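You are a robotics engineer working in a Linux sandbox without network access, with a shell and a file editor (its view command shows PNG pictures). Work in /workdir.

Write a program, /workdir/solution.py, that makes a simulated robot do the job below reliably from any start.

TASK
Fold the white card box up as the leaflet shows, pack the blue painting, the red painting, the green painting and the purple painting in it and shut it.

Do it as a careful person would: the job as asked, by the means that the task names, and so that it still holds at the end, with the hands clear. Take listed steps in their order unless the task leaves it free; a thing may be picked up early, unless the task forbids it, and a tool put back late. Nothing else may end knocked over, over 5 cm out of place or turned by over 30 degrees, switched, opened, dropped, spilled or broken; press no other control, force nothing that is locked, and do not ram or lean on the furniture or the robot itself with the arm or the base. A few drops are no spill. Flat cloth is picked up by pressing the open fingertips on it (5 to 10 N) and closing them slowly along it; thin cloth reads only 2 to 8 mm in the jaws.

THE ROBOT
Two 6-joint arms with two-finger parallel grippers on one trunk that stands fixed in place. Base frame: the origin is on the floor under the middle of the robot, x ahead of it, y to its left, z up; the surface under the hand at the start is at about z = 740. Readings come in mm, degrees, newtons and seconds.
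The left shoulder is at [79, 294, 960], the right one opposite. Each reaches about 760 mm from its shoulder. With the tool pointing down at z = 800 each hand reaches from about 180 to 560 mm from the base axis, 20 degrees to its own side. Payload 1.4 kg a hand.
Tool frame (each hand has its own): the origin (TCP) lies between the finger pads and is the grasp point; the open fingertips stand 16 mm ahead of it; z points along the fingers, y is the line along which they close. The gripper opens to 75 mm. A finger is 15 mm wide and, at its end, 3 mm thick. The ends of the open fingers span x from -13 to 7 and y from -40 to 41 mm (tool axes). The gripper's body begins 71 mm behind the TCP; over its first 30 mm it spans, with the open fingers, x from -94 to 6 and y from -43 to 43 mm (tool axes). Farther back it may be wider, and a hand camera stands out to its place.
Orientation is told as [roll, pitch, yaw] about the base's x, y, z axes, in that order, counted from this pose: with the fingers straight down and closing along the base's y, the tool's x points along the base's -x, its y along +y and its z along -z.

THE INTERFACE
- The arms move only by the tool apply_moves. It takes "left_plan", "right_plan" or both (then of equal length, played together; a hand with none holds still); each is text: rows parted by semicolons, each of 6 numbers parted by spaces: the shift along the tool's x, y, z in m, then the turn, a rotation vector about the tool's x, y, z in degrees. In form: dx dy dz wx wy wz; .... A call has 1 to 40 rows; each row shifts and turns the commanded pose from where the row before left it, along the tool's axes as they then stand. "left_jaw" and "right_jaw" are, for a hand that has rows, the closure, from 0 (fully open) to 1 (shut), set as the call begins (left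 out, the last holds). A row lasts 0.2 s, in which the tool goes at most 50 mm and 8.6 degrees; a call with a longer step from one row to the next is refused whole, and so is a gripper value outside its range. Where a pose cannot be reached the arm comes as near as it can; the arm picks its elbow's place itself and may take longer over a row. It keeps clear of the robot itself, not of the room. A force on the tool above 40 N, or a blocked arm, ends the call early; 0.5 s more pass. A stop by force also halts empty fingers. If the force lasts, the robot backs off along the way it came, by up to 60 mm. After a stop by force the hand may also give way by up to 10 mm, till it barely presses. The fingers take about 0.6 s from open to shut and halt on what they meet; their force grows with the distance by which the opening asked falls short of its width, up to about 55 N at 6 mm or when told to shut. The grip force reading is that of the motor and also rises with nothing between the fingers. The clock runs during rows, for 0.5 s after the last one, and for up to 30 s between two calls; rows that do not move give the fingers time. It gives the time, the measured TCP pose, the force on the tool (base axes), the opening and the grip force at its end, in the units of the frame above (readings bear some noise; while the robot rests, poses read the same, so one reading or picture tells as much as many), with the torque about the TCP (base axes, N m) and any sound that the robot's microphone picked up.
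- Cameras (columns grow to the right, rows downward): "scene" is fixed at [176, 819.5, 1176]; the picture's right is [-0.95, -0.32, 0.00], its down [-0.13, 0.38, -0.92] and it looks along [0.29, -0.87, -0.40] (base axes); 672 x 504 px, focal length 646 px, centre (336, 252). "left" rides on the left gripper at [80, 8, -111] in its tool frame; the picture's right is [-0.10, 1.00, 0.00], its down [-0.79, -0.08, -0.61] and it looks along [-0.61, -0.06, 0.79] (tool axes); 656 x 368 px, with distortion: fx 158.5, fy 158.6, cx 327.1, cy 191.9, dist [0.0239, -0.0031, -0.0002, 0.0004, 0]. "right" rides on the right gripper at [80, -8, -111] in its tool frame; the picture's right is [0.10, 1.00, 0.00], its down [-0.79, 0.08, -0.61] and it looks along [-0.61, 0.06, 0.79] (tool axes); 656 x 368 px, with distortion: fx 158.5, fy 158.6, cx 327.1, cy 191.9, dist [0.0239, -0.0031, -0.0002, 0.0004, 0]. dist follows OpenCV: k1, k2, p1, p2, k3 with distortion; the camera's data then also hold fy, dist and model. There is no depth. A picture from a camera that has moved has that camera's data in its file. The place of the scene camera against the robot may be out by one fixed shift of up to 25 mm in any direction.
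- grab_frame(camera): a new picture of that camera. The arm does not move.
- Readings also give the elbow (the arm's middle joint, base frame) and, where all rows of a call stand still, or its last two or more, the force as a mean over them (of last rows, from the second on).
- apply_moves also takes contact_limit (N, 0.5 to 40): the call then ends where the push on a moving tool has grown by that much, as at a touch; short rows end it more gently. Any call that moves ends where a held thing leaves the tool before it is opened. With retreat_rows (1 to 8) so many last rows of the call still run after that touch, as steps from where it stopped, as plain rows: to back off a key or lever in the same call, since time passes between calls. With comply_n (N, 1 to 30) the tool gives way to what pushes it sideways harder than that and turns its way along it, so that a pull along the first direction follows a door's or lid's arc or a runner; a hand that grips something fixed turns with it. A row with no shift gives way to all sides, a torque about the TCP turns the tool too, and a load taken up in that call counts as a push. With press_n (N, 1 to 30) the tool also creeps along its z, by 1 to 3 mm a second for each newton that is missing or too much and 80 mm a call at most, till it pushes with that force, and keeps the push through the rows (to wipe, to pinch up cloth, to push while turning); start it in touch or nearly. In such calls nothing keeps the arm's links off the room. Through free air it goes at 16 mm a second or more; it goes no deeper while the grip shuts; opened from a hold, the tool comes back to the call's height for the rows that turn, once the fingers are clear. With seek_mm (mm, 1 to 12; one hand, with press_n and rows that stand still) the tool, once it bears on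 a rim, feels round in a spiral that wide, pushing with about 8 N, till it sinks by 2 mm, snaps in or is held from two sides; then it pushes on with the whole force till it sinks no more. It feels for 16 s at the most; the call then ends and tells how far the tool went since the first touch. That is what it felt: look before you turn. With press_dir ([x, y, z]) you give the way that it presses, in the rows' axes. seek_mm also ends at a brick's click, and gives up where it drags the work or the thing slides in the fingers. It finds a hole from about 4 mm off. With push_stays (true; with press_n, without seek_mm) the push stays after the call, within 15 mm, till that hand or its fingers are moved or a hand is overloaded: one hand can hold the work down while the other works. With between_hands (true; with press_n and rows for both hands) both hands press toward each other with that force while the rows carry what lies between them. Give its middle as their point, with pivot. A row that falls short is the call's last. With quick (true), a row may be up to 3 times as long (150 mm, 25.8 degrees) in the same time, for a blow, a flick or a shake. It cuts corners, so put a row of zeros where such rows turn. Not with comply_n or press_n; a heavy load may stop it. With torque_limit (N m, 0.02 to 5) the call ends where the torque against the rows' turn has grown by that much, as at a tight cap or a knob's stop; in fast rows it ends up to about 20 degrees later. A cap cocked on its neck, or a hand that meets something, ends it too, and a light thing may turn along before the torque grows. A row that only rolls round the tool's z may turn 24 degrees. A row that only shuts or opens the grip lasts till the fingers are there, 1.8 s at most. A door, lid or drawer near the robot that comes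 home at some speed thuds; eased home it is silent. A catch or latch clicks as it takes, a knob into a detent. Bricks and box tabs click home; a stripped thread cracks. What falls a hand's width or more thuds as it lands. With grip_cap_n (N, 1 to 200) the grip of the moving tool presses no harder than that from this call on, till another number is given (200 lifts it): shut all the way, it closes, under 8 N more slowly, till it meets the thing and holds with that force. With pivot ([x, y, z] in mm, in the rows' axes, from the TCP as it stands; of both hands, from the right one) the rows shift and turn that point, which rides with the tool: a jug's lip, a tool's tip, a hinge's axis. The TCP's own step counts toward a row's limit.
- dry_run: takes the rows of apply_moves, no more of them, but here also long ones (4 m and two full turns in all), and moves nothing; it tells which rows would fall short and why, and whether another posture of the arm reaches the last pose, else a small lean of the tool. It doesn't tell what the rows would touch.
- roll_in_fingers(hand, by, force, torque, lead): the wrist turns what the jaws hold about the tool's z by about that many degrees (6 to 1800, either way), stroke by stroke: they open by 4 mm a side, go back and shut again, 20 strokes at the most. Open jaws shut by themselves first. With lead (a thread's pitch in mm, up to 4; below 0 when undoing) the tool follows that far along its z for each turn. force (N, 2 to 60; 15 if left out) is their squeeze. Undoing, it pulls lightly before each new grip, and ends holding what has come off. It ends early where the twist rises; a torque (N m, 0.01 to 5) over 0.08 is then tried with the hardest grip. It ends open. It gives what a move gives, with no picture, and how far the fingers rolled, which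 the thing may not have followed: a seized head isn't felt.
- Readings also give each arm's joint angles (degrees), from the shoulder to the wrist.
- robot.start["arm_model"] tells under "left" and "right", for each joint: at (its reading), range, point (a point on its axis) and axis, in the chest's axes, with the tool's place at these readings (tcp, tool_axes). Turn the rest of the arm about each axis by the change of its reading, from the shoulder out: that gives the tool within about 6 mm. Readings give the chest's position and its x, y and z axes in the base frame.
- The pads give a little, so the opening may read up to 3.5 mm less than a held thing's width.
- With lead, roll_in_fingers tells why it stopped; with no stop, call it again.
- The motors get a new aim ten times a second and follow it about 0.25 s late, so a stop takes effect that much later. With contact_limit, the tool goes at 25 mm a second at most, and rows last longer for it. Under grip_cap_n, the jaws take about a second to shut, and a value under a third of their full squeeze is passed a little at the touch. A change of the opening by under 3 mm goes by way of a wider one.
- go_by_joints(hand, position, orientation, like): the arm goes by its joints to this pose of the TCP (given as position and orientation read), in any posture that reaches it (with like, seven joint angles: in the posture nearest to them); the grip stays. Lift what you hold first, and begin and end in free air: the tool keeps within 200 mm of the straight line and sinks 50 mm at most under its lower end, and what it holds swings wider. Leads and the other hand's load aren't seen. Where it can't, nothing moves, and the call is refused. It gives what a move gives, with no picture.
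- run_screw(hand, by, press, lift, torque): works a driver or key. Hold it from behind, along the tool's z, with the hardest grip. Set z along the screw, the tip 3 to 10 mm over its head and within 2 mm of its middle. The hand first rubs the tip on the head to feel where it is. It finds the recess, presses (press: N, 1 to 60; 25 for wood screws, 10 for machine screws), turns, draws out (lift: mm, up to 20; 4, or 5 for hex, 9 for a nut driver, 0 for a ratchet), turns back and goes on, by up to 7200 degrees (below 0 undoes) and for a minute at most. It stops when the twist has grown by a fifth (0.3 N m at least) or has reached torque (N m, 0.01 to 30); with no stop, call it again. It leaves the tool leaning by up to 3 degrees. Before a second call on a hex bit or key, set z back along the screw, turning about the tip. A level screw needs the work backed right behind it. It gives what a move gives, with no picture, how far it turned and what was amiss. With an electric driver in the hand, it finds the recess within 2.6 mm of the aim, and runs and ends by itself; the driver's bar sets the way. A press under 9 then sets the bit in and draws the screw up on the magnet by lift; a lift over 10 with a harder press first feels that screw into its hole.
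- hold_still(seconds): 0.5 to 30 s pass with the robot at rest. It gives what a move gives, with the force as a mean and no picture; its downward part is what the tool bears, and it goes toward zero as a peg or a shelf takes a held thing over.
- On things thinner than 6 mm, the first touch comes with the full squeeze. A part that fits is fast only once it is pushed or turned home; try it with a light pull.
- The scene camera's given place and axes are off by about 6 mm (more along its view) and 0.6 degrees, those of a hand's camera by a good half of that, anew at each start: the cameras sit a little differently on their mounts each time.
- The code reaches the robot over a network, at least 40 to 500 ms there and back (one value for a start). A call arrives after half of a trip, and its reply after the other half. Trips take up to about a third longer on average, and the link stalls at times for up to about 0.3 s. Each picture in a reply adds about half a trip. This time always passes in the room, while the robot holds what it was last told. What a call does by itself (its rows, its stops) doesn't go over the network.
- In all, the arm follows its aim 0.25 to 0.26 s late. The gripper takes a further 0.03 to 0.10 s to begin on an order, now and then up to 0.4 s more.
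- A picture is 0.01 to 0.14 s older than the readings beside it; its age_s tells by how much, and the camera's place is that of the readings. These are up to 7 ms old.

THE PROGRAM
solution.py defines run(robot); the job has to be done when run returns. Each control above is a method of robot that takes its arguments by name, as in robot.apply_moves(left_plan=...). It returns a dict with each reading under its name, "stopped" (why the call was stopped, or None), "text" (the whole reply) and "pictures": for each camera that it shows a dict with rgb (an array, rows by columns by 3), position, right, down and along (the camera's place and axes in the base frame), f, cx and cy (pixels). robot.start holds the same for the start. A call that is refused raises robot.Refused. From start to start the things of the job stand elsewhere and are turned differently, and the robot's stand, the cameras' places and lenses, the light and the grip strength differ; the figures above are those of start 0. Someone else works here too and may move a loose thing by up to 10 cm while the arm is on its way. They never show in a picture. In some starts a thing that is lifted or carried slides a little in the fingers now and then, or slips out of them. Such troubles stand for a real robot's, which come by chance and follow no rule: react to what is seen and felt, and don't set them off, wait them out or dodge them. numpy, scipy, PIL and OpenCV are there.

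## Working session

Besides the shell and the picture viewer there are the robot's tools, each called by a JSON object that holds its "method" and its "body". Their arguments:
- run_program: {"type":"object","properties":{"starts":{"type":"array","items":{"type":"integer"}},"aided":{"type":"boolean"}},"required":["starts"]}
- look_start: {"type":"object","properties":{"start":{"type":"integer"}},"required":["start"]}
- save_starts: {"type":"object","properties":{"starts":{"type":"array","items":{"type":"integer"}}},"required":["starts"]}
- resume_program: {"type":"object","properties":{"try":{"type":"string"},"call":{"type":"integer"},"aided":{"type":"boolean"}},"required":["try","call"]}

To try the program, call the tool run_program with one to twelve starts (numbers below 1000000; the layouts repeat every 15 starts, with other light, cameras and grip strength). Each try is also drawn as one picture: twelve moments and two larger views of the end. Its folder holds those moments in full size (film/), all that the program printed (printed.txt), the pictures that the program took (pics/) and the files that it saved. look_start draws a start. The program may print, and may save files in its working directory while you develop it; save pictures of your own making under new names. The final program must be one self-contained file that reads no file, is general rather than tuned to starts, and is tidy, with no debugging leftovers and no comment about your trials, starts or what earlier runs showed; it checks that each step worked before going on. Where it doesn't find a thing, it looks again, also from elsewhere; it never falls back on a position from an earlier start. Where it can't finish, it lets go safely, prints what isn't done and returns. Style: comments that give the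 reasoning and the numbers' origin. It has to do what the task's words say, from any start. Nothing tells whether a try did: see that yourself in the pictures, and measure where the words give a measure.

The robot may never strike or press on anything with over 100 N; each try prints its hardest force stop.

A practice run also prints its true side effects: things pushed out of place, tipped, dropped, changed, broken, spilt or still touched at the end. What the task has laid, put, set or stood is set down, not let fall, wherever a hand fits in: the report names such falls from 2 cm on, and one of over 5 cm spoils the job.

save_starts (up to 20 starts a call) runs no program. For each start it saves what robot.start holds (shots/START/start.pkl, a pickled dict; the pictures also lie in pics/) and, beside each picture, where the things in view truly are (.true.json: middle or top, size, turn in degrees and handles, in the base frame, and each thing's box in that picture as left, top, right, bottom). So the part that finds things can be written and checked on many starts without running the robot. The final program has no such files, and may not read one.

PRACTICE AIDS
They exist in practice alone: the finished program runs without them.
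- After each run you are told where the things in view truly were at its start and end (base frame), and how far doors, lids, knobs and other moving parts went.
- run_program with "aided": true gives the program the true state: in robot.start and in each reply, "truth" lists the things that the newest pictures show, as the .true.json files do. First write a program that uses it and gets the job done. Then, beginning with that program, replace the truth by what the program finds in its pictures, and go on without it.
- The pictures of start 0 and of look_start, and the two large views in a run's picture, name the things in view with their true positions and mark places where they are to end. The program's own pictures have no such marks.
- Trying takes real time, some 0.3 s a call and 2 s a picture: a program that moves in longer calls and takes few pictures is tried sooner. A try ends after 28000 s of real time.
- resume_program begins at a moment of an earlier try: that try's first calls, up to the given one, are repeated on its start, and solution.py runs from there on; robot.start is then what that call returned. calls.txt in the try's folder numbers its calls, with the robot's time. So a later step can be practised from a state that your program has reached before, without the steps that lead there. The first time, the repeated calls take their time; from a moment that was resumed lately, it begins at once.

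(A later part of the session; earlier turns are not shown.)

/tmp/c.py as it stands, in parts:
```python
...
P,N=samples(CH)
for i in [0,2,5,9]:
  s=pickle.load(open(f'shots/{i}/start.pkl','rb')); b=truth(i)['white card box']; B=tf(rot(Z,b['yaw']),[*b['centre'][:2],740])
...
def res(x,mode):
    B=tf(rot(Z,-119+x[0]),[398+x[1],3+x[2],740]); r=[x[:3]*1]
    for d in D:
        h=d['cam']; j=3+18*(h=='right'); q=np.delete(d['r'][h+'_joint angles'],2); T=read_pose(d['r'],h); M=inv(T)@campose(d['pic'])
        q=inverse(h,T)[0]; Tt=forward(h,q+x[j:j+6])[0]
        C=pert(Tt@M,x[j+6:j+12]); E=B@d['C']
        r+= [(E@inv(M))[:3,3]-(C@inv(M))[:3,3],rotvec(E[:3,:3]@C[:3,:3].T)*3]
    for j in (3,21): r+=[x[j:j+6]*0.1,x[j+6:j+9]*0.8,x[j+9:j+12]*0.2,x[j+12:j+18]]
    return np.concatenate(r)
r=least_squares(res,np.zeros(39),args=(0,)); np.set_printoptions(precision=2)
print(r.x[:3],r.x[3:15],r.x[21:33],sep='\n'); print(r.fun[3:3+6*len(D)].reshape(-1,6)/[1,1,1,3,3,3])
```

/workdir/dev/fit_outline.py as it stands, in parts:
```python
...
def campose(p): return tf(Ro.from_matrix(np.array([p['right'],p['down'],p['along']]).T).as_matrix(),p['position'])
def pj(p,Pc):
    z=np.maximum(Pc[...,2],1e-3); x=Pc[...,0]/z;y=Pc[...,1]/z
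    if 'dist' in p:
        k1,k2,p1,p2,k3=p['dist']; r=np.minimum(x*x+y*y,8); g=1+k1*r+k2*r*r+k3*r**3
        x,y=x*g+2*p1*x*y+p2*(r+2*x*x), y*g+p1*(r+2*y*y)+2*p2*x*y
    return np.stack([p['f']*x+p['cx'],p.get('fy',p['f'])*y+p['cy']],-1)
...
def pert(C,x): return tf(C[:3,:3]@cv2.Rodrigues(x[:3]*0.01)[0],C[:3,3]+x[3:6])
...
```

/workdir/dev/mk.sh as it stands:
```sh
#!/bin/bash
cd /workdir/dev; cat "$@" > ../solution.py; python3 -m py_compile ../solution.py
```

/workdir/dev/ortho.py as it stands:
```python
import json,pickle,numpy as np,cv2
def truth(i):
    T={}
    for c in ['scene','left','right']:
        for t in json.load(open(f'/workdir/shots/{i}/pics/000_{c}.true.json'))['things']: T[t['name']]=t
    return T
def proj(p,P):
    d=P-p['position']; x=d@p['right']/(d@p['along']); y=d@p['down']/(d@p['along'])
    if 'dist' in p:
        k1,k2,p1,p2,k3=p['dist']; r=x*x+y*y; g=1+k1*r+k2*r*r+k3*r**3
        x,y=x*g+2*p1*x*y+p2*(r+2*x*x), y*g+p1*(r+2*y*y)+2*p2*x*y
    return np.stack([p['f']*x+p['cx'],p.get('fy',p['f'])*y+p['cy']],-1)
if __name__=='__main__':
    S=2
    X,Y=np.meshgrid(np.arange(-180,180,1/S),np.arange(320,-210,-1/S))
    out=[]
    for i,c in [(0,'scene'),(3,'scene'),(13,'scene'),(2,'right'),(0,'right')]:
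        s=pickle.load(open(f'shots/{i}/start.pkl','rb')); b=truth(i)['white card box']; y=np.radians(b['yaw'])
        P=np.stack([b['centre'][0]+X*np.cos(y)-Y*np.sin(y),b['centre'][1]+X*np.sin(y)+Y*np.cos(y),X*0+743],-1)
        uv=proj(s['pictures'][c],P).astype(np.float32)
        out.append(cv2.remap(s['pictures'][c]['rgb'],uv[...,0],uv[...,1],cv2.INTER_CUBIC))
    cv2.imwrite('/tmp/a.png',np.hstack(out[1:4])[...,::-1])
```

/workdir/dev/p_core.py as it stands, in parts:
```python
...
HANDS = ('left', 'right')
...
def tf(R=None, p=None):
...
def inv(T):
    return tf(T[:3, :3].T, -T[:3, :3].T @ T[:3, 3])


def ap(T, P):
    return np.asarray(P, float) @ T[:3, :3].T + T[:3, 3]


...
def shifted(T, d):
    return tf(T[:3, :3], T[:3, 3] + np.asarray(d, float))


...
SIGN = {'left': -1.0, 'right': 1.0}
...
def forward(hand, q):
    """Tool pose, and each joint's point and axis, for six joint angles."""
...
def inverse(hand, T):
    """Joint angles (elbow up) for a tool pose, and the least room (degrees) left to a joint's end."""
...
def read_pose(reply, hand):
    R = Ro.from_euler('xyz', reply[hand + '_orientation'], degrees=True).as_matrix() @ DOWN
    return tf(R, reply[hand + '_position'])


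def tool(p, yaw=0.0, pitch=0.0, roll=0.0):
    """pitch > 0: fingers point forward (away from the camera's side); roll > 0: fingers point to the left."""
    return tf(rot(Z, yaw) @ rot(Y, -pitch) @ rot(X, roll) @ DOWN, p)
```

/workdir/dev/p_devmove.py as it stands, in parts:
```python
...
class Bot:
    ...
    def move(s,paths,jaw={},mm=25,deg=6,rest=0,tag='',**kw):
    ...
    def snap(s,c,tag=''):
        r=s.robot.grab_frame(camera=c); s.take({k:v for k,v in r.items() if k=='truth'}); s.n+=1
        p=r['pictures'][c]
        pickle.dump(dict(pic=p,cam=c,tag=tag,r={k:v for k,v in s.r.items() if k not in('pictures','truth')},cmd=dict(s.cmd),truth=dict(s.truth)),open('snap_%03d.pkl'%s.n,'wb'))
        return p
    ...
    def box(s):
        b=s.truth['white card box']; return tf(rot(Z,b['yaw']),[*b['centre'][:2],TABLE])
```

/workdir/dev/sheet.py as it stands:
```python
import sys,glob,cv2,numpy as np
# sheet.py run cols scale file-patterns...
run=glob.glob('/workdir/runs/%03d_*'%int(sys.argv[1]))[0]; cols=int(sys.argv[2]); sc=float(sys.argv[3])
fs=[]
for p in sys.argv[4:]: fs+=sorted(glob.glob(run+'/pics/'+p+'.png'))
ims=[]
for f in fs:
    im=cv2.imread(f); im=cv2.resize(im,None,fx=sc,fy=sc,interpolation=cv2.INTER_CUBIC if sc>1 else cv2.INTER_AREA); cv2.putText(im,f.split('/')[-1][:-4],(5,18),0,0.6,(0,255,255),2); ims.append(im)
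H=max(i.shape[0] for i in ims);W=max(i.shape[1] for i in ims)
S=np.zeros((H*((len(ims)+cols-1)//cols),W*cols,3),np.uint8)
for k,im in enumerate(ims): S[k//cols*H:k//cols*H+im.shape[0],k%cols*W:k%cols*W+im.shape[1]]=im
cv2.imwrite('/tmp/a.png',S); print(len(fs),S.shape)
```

```bash
cd /workdir; python3 - <<'E'
import pickle,numpy as np
np.set_printoptions(precision=2,suppress=True,linewidth=200)
R=pickle.load(open('runs/005_start0/rec.pkl','rb'))
for h in ['left']:
    r=[x for x in R if x[1]==h]
    for x in [x for x in r if x[0]=='step'][:36:2]: print('step',x[2]-r[0][2],x[3]-x[2])
    prev=None
    for x in r:
        if x[0] in('rand','rest'): print(x[0],np.round(x[2]-prev).astype(int),x[3]-x[2])
        prev=x[2]
for h in ['left','right']:
    for x in [x for x in R if x[1]==h and x[0]=='press'][::2]: print(h,x[5][2,3],x[6][:3,3],x[4],x[3]-x[2])
E
python3 -c "import matplotlib; print(matplotlib.__version__)"
```

```text
step [ 0. -0.  0. -0.  0.  0.] [ 0.2  -0.68 -0.36  0.33  0.25  0.39]
step [ 0.6  0.6 -0.6  0.6  0.6  0.6] [-0.12 -0.29  0.01  0.18 -0.2  -0.13]
step [ 1.2  1.2 -1.2  1.2  1.2  1.2] [-0.23 -0.74  0.66 -0.44 -0.27 -0.54]
step [ 1.8  1.8 -1.8  1.8  1.8  1.8] [-0.41 -0.64  0.43 -0.4  -0.63 -0.34]
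step [ 2.4  2.4 -2.4  2.4  2.4  2.4] [-0.39 -0.44  0.08  0.15 -0.66 -0.52]
step [ 3.  3. -3.  3.  3.  3.] [-0.14 -0.42 -0.01  0.17 -0.23 -0.08]
step [ 2.4  2.4 -2.4  2.4  2.4  2.4] [-0.17  0.15 -0.52  0.28 -0.08  0.1 ]
step [ 1.8  1.8 -1.8  1.8  1.8  1.8] [ 0.26  0.71 -0.49  0.47  0.34  0.13]
step [ 1.2  1.2 -1.2  1.2  1.2  1.2] [ 0.32  0.89 -0.48  0.27  0.69  0.39]
step [ 0.6  0.6 -0.6  0.6  0.6  0.6] [ 0.37  0.65 -0.02 -0.05  0.56  0.15]
step [-0. -0.  0. -0.  0.  0.] [ 0.3   0.75 -0.3   0.13  0.47  0.3 ]
step [-0.6 -0.6  0.6 -0.6 -0.6 -0.6] [ 0.31  0.63 -0.13  0.09  0.71  0.11]
step [-1.2 -1.2  1.2 -1.2 -1.2 -1.2] [ 0.44  0.66 -0.3   0.16  0.65  0.56]
step [-1.8 -1.8  1.8 -1.8 -1.8 -1.8] [ 0.35  0.81 -0.52  0.39  0.36  0.29]
step [-2.4 -2.4  2.4 -2.4 -2.4 -2.4] [ 0.33  0.63 -0.2   0.19  0.55  0.58]
step [-3. -3.  3. -3. -3. -3.] [ 0.32  0.75 -0.48  0.3   0.63  0.39]
step [-2.4 -2.4  2.4 -2.4 -2.4 -2.4] [ 0.03  0.19  0.23  0.15  0.   -0.11]
step [-1.8 -1.8  1.8 -1.8 -1.8 -1.8] [-0.2  -0.33  0.67 -0.32 -0.09 -0.25]
rand [  4  -5  11 -19   2 -14] [-0.19  0.58 -0.44  0.56 -0.27  0.21]
rest [0 0 0 0 0 0] [-0.2   0.55 -0.37  0.51 -0.27  0.2 ]
rand [ -1   3 -16  13  -3  11] [ 0.11 -0.38  0.83 -0.71  0.14 -0.5 ]
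rand [-1 -2 -2 19 19 62] [ 0.17  0.38  0.49 -0.62 -0.43 -0.33]
rand [-11  -9  14 -13 -22 -60] [ 0.13  1.   -0.54  0.04  0.32  0.09]
rand [ -1 -13  19  -9  -9 -10] [ 0.04  0.75 -0.22  0.1   0.38  0.23]
rest [0 0 0 0 0 0] [ 0.03  0.73 -0.2   0.1   0.38  0.22]
rand [ 15  26 -24  10  22  41] [-0.29 -0.81  1.27 -0.9  -0.49 -0.56]
rand [ -8 -11  10  -7   4 -20] [ 0.06  0.45  0.1  -0.08 -0.43  0.14]
rand [ -2   8 -15  21  -4  38] [ 0.12 -0.8   1.11 -0.73  0.36 -0.56]
rand [ -4 -19  22 -16  -5 -14] [ 0.01  1.09 -0.61  0.44  0.11 -0.15]
rest [0 0 0 0 0 0] [ 0.06  1.11 -0.64  0.51  0.21 -0.1 ]
rand [  2   2   2  -2 -21 -60] [-0.46 -0.01  0.58 -0.64 -0.03 -0.21]
rand [  6  10 -18   9  16  48] [-0.42 -0.62  1.08 -0.95 -0.63 -0.7 ]
rand [  0   8  -1 -17   7 -12] [-0.14 -0.64  0.7  -0.02 -0.22  0.31]
rand [-3 -1  4 11  8 30] [-0.05  0.34 -0.11 -0.69 -0.47 -0.75]
rest [0 0 0 0 0 0] [-0.04  0.32 -0.08 -0.7  -0.47 -0.74]
rand [  6  12 -30  13 -18 -54] [-0.41 -1.14  1.36 -0.66  0.12  0.16]
rand [ -7  -5  16 -11  10  66] [ 0.    0.96  0.08 -0.24 -0.73 -0.41]
rand [  5  -2   7 -13  -1 -22] [-0.43  0.88 -0.05 -0.   -0.12  0.21]
rand [  6   3 -18  33   4   0] [-0.53 -0.47  0.88 -0.51 -0.83 -0.38]
rest [0 0 0 0 0 0] [-0.51 -0.51  0.91 -0.59 -0.78 -0.36]
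rand [ -6 -13  20 -20  -7 -45] [ 0.17  0.82 -0.26  0.38  0.1   0.31]
rand [-2  2 -1 -9  7 50] [-0.02 -0.37  0.16  0.22 -0.43 -0.24]
rand [  6   6  -7  12   3 -16] [-0.39 -0.1   0.12 -0.02 -0.62  0.35]
rand [ -8 -23  29 -14  -4  -7] [-0.12  0.73 -0.44  0.57 -0.18  0.13]
rest [0 0 0 0 0 0] [-0.12  0.74 -0.43  0.55 -0.18  0.13]
rand [ -5  24 -25  -1 -14  -9] [ 0.14 -0.41  0.67 -0.36  0.23  0.4 ]
rand [  8  -6   6  12  -5 -17] [-0.49  0.89 -0.26 -0.31 -0.05  0.27]
rand [  3  12 -25  18  29  72] [-0.58 -0.81  1.22 -0.66 -1.07 -0.7 ]
left 770.0 [483.  218.9 773.4] [-0.2, 0.1, 1.3] [-0.1  -0.17 -0.61  0.23 -0.38  0.1 ]
left 764.0 [482.7 218.9 768.7] [-0.4, -0.6, -0.2] [-0.06 -0.51 -0.3   0.14 -0.3   0.14]
left 758.0 [481.8 218.9 761.5] [0.1, 0.2, 0.4] [-0.05 -0.17 -0.59  0.51 -0.34  0.15]
left 752.0 [482.1 218.9 756.4] [-1.6, -0.4, 2.4] [-0.07 -0.43 -0.35  0.33 -0.37  0.13]
left 746.0 [482.8 218.7 755.9] [0.6, -0.4, 4.4] [-0.07 -1.09 -0.47  0.91 -0.4   0.13]
left 740.0 [483.1 218.7 755.1] [0.2, 0.0, 7.4] [-0.08 -1.62 -0.72  1.69 -0.4   0.12]
left 740.0 [483.1 218.7 755.1] [-0.2, -0.9, 6.1] [-0.08 -1.62 -0.72  1.69 -0.4   0.12]
left 746.0 [483.1 218.4 756. ] [1.6, -0.3, 5.5] [-0.04 -1.01 -0.64  1.   -0.4   0.16]
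left 752.0 [482.6 218.5 756.4] [1.2, -1.0, 3.3] [-0.04 -0.4  -0.43  0.28 -0.38  0.16]
left 758.0 [482.  218.8 756.9] [2.5, -0.9, 1.2] [-0.05  0.15 -0.12 -0.48 -0.37  0.15]
left 764.0 [477.7 219.9 757.8] [0.9, -0.3, -0.9] [-0.11  0.63  0.39 -0.55 -0.44  0.09]
left 770.0 [473.7 220.3 759.8] [-1.2, 0.3, -0.2] [-0.02  1.27  0.36 -0.06 -0.38  0.08]
right 770.0 [ 353.4 -329.4  775. ] [-0.2, -0.1, 1.9] [-0.09 -0.77 -0.41  0.5  -0.36  0.41]
right 764.0 [ 352.4 -329.2  767.5] [-0.1, 0.1, -0.1] [-0.06 -0.48 -0.37  0.48 -0.33  0.44]
right 758.0 [ 354.  -329.6  762. ] [0.2, 0.5, 1.2] [-0.11 -0.47 -0.6   0.5  -0.35  0.39]
right 752.0 [ 353.6 -329.3  755.5] [0.4, 0.7, 1.9] [-0.06 -0.48 -0.44  0.35 -0.35  0.44]
right 746.0 [ 353.6 -329.2  755.3] [-0.5, -0.7, 6.5] [-0.05 -1.45 -0.59  1.47 -0.35  0.45]
right 740.0 [ 353.6 -329.2  755. ] [-1.3, 0.3, 10.8] [-0.05 -2.43 -0.7   2.56 -0.35  0.45]
right 740.0 [ 353.5 -329.3  755. ] [-0.3, 0.5, 11.5] [-0.06 -2.44 -0.68  2.55 -0.35  0.44]
right 746.0 [ 353.5 -329.5  755.2] [1.1, 0.7, 7.7] [-0.1  -1.45 -0.57  1.44 -0.35  0.4 ]
right 752.0 [ 353.3 -329.2  755.7] [0.4, 0.7, 2.4] [-0.05 -0.56 -0.36  0.35 -0.35  0.45]
right 758.0 [ 352.7 -329.5  756. ] [0.6, -0.2, 0.0] [-0.1   0.45 -0.25 -0.57 -0.33  0.4 ]
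right 764.0 [ 349.5 -329.2  760.4] [1.1, 0.4, 0.2] [-0.13  0.59  0.13 -0.6  -0.39  0.37]
right 770.0 [ 346.4 -328.8  765.7] [0.6, -0.5, -1.3] [-0.09  0.67  0.37 -0.32 -0.34  0.41]Traceback (most recent call last):
  File "<string>", line 1, in <module>
    import matplotlib; print(matplotlib.__version__)
    ^^^^^^^^^^^^^^^^^
ModuleNotFoundError: No module named 'matplotlib'
```

```bash
cd /workdir; python3 - <<'E'
s=open('/tmp/c.py').read()
s=s.replace("for i in [0,2,5,9]:","for i in []:")
s=s.replace("C=pert(Tt@M,x[j+6:j+12]); E","C=pert(Tt@tf(None,x[j+12:j+15])@M,x[j+6:j+12]*[1,1,1,mode,mode,mode]); E")
s=s.replace("x[j+9:j+12]*0.2,x[j+12:j+18]]","x[j+9:j+12]*0.1,x[j+12:j+15]*0.2,x[j+15:j+18]]")
s=s[:s.index("r=least_squares(res")]+'''
np.set_printoptions(precision=2)
for mode in (0,1):
  r=least_squares(res,np.zeros(39),args=(mode,))
  print(r.x[:3],r.x[3:18],r.x[21:36],sep='\\n'); print(r.fun[3:3+6*len(D)].reshape(-1,6)/[1,1,1,3,3,3])
# finger tips
for i in range(6):
  s=pickle.load(open(f'shots/{i}/start.pkl','rb'))
  for h in HANDS:
    p=s['pictures'][h]; M=inv(read_pose(s,h))@campose(p)
    print(i,h,p['f'],p['cx'],p['cy'],p['dist'],M[:3,3],pj(p,ap(inv(M),[[6,-38.5,15],[6,38.5,15]])).ravel())
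ims=[]
for i in range(4):
  s=pickle.load(open(f'shots/{i}/start.pkl','rb'))
  for h in HANDS:
    p=s['pictures'][h]; M=inv(read_pose(s,h))@campose(p); im=cv2.resize(p['rgb'][160:220,270:390],None,fx=8,fy=8,interpolation=cv2.INTER_CUBIC)
    for z in (15,0,-20):
      for u in pj(p,ap(inv(M),[[6,-37.5,z],[6,37.5,z],[6,-40.5,z],[6,40.5,z]])): cv2.circle(im,(int((u[0]-270+.5)*8),int((u[1]-160+.5)*8)),3,(255,0,0),-1)
    ims.append(im)
cv2.imwrite('/tmp/a.png',np.vstack([np.hstack(ims[k:k+2]) for k in range(0,6,2)])[...,::-1])
'''
open('/tmp/c2.py','w').write(s)
E
python3 /tmp/c2.py
```

```text
[ 0.85 -1.38  2.98]
[-1.67  3.41 -3.66  4.34 -0.11 -3.72 -0.13 -0.26 -0.08  0.    0.   -0.    2.27 -0.85 -9.38]
[ 0.02 -1.29  2.38 -2.11 -0.54  2.95  0.18  0.68  0.25  0.    0.   -0.    1.84  3.16 -1.81]
[[ 1.8   0.77  0.51 -0.05  0.1   0.14]
 [ 0.25 -2.25  0.34  0.19  0.35 -0.37]
 [ 2.63  0.31  1.17  0.1  -0.45  0.4 ]
 [ 0.92  2.86 -1.16  0.09  0.33  0.19]
 [-2.21 -0.4  -0.06  0.23  0.14 -0.16]
 [-0.9  -1.68 -0.76  0.07 -0.14 -0.12]
 [-0.02 -0.86  0.16  0.06  0.14 -0.16]
 [ 0.47 -1.61  0.79  0.14 -0.08  0.03]
 [-0.14 -1.38  0.23 -0.18 -0.14 -0.13]
 [ 0.18  0.03 -0.29  0.12 -0.06 -0.17]
 [-0.16  2.    0.81  0.04  0.32  0.49]
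 [-0.31 -0.7  -0.22 -0.35 -0.09  0.32]
 [-1.13 -0.08 -1.3   0.38 -0.31 -0.  ]]
[ 0.4  -0.15  0.07]
[-0.28  0.76 -0.33  3.87 -0.22 -2.81 -0.39 -0.19 -0.07 15.21  0.38 -4.83  3.57 -0.33 -6.  ]
[ 0.24 -0.62  1.12 -1.68 -0.58  3.58  0.36  0.55  0.16 -0.24 -7.01 -0.19  1.22  3.07 -2.22]
[[ 1.66  0.82  0.39 -0.08  0.06  0.16]
 [-0.39 -0.21  0.63  0.43  0.15 -0.3 ]
 [ 1.18  0.79 -0.48 -0.17 -0.39  0.44]
 [ 0.14  0.69 -0.6   0.12  0.14  0.18]
 [-0.43 -0.18  0.87  0.    0.05 -0.14]
 [-1.72 -1.07 -0.8   0.05 -0.19 -0.11]
 [-0.29 -0.83 -0.06  0.03  0.11 -0.15]
 [-0.01 -0.96  0.67  0.04 -0.13 -0.02]
 [ 0.28 -0.95  0.39 -0.19 -0.08 -0.17]
 [ 0.82 -0.13 -0.27  0.02  0.15 -0.21]
 [-1.08  1.25 -0.04 -0.19  0.17  0.39]
 [-0.04  0.36  0.01 -0.14 -0.23  0.14]
 [ 0.02  0.36 -0.75  0.16 -0.03 -0.07]]
0 left 158.5 327.1 191.9 [ 0.02 -0.   -0.    0.    0.  ] [  80.84    8.43 -109.82] [284.41 176.93 368.44 169.74]
0 right 158.5 327.1 191.9 [ 0.02 -0.   -0.    0.    0.  ] [  80.65   -6.96 -111.26] [284.26 168.69 367.81 175.77]
1 left 158.5 327.1 191.9 [ 0.02 -0.   -0.    0.    0.  ] [  80.49    7.06 -110.49] [285.84 175.85 369.81 168.8 ]
1 right 158.5 327.1 191.9 [ 0.02 -0.   -0.    0.    0.  ] [  80.39   -8.54 -111.31] [286.03 168.33 369.54 175.47]
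2 left 158.5 327.1 191.9 [ 0.02 -0.   -0.    0.    0.  ] [  80.72    8.21 -110.25] [284.59 176.45 368.49 169.39]
2 right 158.5 327.1 191.9 [ 0.02 -0.   -0.    0.    0.  ] [  80.82   -6.69 -110.9 ] [283.76 168.75 367.44 175.88]
3 left 158.5 327.1 191.9 [ 0.02 -0.   -0.    0.    0.  ] [  80.45    8.45 -109.72] [284.33 176.51 368.57 169.67]
3 right 158.5 327.1 191.9 [ 0.02 -0.   -0.    0.    0.  ] [  79.34   -7.7  -110.94] [284.7  167.59 368.8  174.87]
4 left 158.5 327.1 191.9 [ 0.02 -0.   -0.    0.    0.  ] [  79.84    7.6  -110.09] [285.24 175.53 369.6  168.63]
4 right 158.5 327.1 191.9 [ 0.02 -0.   -0.    0.    0.  ] [  79.78   -8.83 -111.13] [286.41 167.81 370.19 175.16]
5 left 158.5 327.1 191.9 [ 0.02 -0.   -0.    0.    0.  ] [  80.83    7.84 -110.26] [285.14 176.59 369.02 169.53]
5 right 158.5 327.1 191.9 [ 0.02 -0.   -0.    0.    0.  ] [  81.12   -7.59 -111.23] [285.09 169.37 368.43 176.41]
```

View /tmp/a.png

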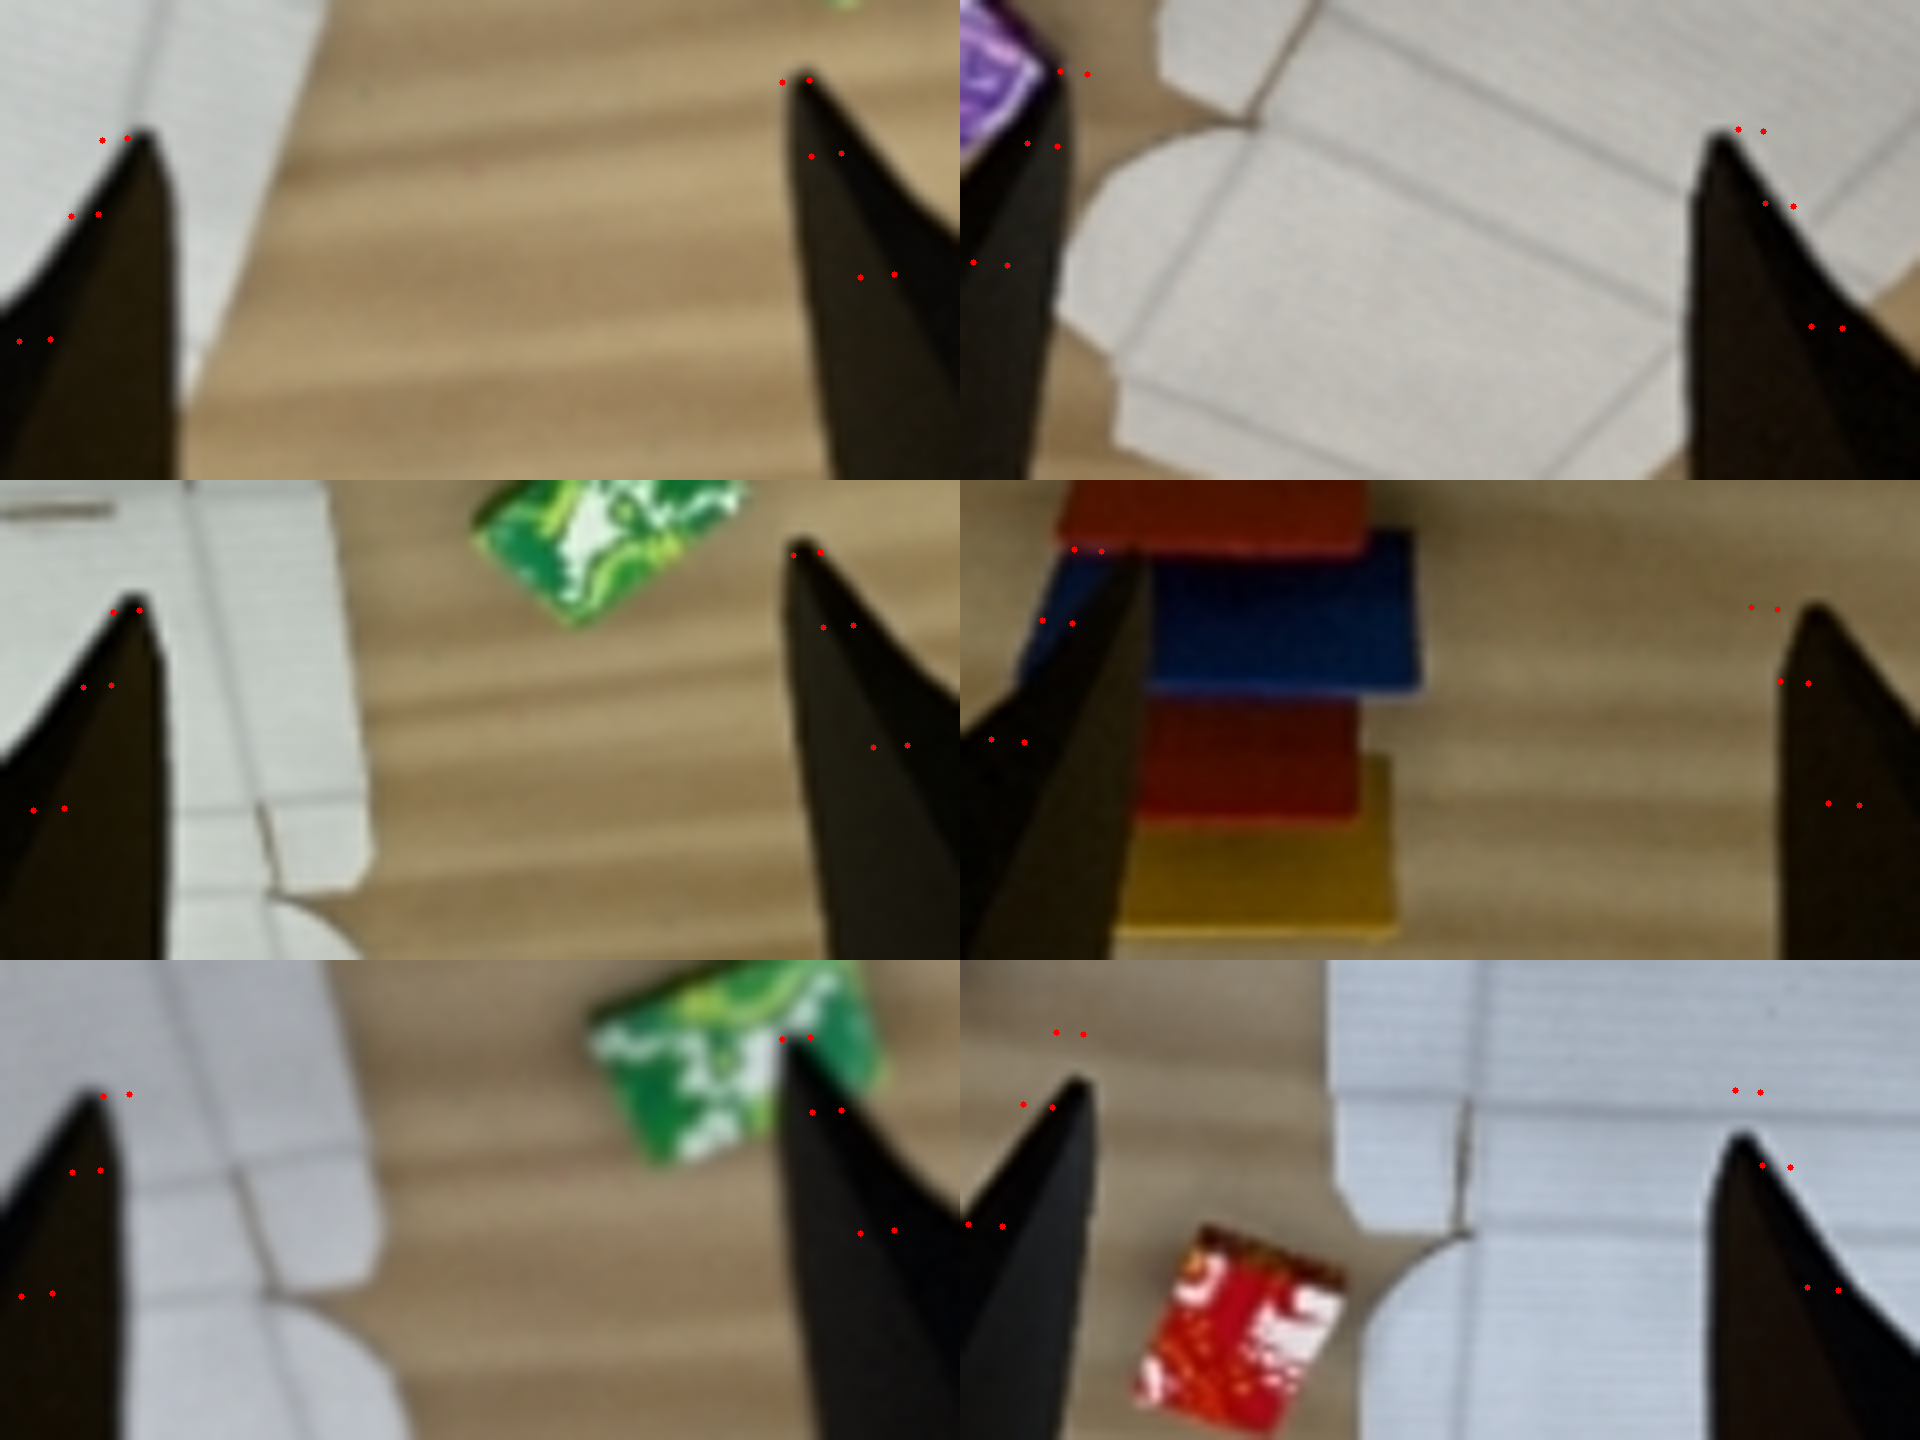

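```bash
cd /workdir
cat > dev/e3.py <<'E'

def run(robot):
    b=Bot(robot); B=b.box(); rng=np.random.default_rng(1)
    park={'left':tool([300,400,940]),'right':tool([300,-400,940])}
    b.move(park)
    for h in HANDS:
        k=0
        while k<30:
            p=ap(B,[rng.uniform(-130,130),rng.uniform(-110,130),rng.uniform(50,110)])
            G=tool(p,SIGN[h]*35+rng.uniform(-100,100),rng.uniform(-25,25),rng.uniform(-35,35))
            q,room=inverse(h,G)
            cam=ap(inv(B)@G,[80,0,-111]); d=(inv(B)@G)[:3,:3]@[-0.3,0,0.95]; hit=cam-d*cam[2]/d[2]
            if room<6 or abs(hit[0])>110 or cam[2]<110 or abs(cam[0])>170: continue
            q0=inverse(h,b.cmd[h])[0]
            path=[forward(h,q0+(q-q0)*t)[0] for t in np.linspace(0,1,12)[1:]]
            if min(P[2,3] for P in path)<788: continue
            k+=1
            b.move({h:path}); b.snap(h,tag=np.sign(q-q0))
            if k%5==0:
                d=np.sign(q-q0); b.move({h:[forward(h,q+2.5*d)[0],G]}); b.snap(h,tag=-d)
        b.move({h:[shifted(b.cmd[h],[0,0,30]),park[h]]})
E
dev/mk.sh p_core.py p_devmove.py e3.py
```

```text
(no output)
```

{"method": "run_program", "body": {"starts": [13,14], "aided": true}}

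```text
start 13: the program ran to its end; ended at 308 s after 147 calls; force stops 0; side effects: none; picture: runs/006_start13/film.png
truly, at the start (base frame, mm): white card box middle [405.0, -11.0, 741.0], turned -105.0 degrees; blue painting middle [413.0, 195.0, 748.0], turned -118.0 degrees; white card box inside top [407.0, -11.0, 743.0], turned -105.0 degrees; red painting middle [397.0, -276.0, 748.0], turned 41.0 degrees; green painting middle [638.0, 208.0, 748.0], turned 61.0 degrees; purple painting middle [588.0, -276.0, 748.0], turned 140.0 degrees; white card box left front ear middle [345.0, 122.0, 741.0], turned to -0.0 degrees (shut 90.0, open 0.0); white card box wall top middle [294.0, 19.0, 741.0], turned to -0.0 degrees (shut 90.0, open 0.0); white card box inner wall middle [270.0, 25.0, 741.0], turned to 0.0 degrees (shut 90.0, open 0.0); white card box front wall middle [318.0, 12.0, 741.0], turned to -0.0 degrees (shut 90.0, open 0.0); white card box left side middle [435.0, 98.0, 741.0], turned to 0.0 degrees (shut 90.0, open 0.0); white card box right front ear middle [287.0, -96.0, 741.0], turned to -0.0 degrees (shut 90.0, open 0.0); white card box right side middle [376.0, -120.0, 741.0], turned to 0.0 degrees (shut 90.0, open 0.0); white card box left back ear middle [522.0, 75.0, 741.0], turned to 0.0 degrees (shut 90.0, open 0.0); white card box right back ear middle [463.0, -143.0, 741.0], turned to 0.0 degrees (shut 90.0, open 0.0); white card box back wall middle [493.0, -34.0, 741.0], turned to -0.0 degrees (shut 90.0, open 0.0)
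truly, at the end (base frame, mm): white card box middle [405.0, -11.0, 741.0], turned -105.0 degrees; blue painting middle [413.0, 195.0, 748.0], turned -118.0 degrees; white card box inside top [407.0, -11.0, 743.0], turned -105.0 degrees; red painting middle [397.0, -276.0, 748.0], turned 41.0 degrees; green painting middle [638.0, 208.0, 748.0], turned 61.0 degrees; purple painting middle [588.0, -276.0, 748.0], turned 140.0 degrees; gold roller middle [326.0, 529.0, 761.0], turned 37.0 degrees; roller rest middle [396.0, 540.0, 746.0], turned -90.0 degrees; yellow divider middle [323.0, -625.0, 785.0], turned -90.0 degrees; red divider middle [365.0, -625.0, 785.0], turned -90.0 degrees; blue divider middle [405.0, -625.0, 785.0], turned -90.0 degrees; red divider middle [447.0, -625.0, 785.0], turned -90.0 degrees; divider rack middle [406.0, -625.0, 751.0], turned -90.0 degrees; yellow divider middle [489.0, -625.0, 785.0], turned -90.0 degrees; white card box left front ear middle [345.0, 122.0, 741.0], turned to -0.0 degrees (shut 90.0, open 0.0); white card box right side middle [376.0, -120.0, 741.0], turned to 0.0 degrees (shut 90.0, open 0.0)
truly, parts that move: white card box left front ear turns from 90 (shut) to 0 (open) degrees: -0 at the start, -0 to -0 on the way, -0 at the end; white card box wall top turns from 90 (shut) to 0 (open) degrees: -0 at the start, -0 to -0 on the way, -0 at the end; white card box inner wall turns from 90 (shut) to 0 (open) degrees: 0 at the start, 0 to 0 on the way, 0 at the end; white card box front wall turns from 90 (shut) to 0 (open) degrees: -0 at the start, -0 to -0 on the way, -0 at the end; white card box left side turns from 90 (shut) to 0 (open) degrees: 0 at the start, 0 to 0 on the way, 0 at the end; white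 card box right front ear turns from 90 (shut) to 0 (open) degrees: -0 at the start, -0 to -0 on the way, -0 at the end; white card box right side turns from 90 (shut) to 0 (open) degrees: 0 at the start, 0 to 0 on the way, 0 at the end; white card box left back ear turns from 90 (shut) to 0 (open) degrees: 0 at the start, 0 to 0 on the way, 0 at the end

start 14: the program ran to its end; ended at 354 s after 147 calls; force stops 0; side effects: none; picture: runs/006_start14/film.png
truly, at the start (base frame, mm): white card box middle [401.0, 11.0, 741.0], turned -97.0 degrees; blue painting middle [395.0, 281.0, 748.0], turned -84.0 degrees; white card box inside top [403.0, 11.0, 743.0], turned -97.0 degrees; red painting middle [284.0, -218.0, 748.0], turned -170.0 degrees; green painting middle [282.0, 236.0, 748.0], turned 124.0 degrees; purple painting middle [444.0, -189.0, 748.0], turned -126.0 degrees; white card box right front ear middle [295.0, -89.0, 741.0], turned to -0.0 degrees (shut 90.0, open 0.0); white card box left front ear middle [324.0, 135.0, 741.0], turned to -0.0 degrees (shut 90.0, open 0.0); white card box right side middle [387.0, -101.0, 741.0], turned to 0.0 degrees (shut 90.0, open 0.0); white card box left side middle [416.0, 123.0, 741.0], turned to 0.0 degrees (shut 90.0, open 0.0); white card box front wall middle [311.0, 23.0, 741.0], turned to -0.0 degrees (shut 90.0, open 0.0); white card box wall top middle [287.0, 26.0, 741.0], turned to -0.0 degrees (shut 90.0, open 0.0); white card box inner wall middle [263.0, 29.0, 741.0], turned to 0.0 degrees (shut 90.0, open 0.0); white card box right back ear middle [476.0, -113.0, 741.0], turned to 0.0 degrees (shut 90.0, open 0.0); white card box left back ear middle [506.0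, 111.0, 741.0], turned to 0.0 degrees (shut 90.0, open 0.0); white card box back wall middle [491.0, -1.0, 741.0], turned to -0.0 degrees (shut 90.0, open 0.0)
truly, at the end (base frame, mm): white card box middle [401.0, 11.0, 741.0], turned -97.0 degrees; blue painting middle [395.0, 281.0, 748.0], turned -84.0 degrees; white card box inside top [403.0, 11.0, 743.0], turned -97.0 degrees; red painting middle [284.0, -218.0, 748.0], turned -170.0 degrees; green painting middle [282.0, 236.0, 748.0], turned 124.0 degrees; purple painting middle [444.0, -189.0, 748.0], turned -126.0 degrees; yellow divider middle [323.0, -575.0, 785.0], turned -90.0 degrees; red divider middle [365.0, -575.0, 785.0], turned -90.0 degrees; gold roller middle [326.0, 579.0, 761.0], turned 37.0 degrees; blue divider middle [405.0, -575.0, 785.0], turned -90.0 degrees; silver roller middle [391.0, 590.0, 761.0], turned 8.0 degrees; red divider middle [447.0, -575.0, 785.0], turned -90.0 degrees; divider rack middle [406.0, -575.0, 751.0], turned -90.0 degrees; roller rest middle [396.0, 590.0, 746.0], turned -90.0 degrees; hand wheel middle [464.0, 590.0, 769.0], turned 180.0 degrees; yellow divider middle [489.0, -575.0, 785.0], turned -90.0 degrees
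truly, parts that move: white card box right front ear turns from 90 (shut) to 0 (open) degrees: -0 at the start, -0 to -0 on the way, -0 at the end; white card box left front ear turns from 90 (shut) to 0 (open) degrees: -0 at the start, -0 to -0 on the way, -0 at the end; white card box right side turns from 90 (shut) to 0 (open) degrees: 0 at the start, 0 to 0 on the way, 0 at the end; white card box left side turns from 90 (shut) to 0 (open) degrees: 0 at the start, 0 to 0 on the way, 0 at the end; white card box front wall turns from 90 (shut) to 0 (open) degrees: -0 at the start, -0 to -0 on the way, -0 at the end; white card box wall top turns from 90 (shut) to 0 (open) degrees: -0 at the start, -0 to -0 on the way, -0 at the end; white card box inner wall turns from 90 (shut) to 0 (open) degrees: 0 at the start, 0 to 0 on the way, 0 at the end; white card box right back ear turns from 90 (shut) to 0 (open) degrees: 0 at the start, 0 to 0 on the way, 0 at the end
```

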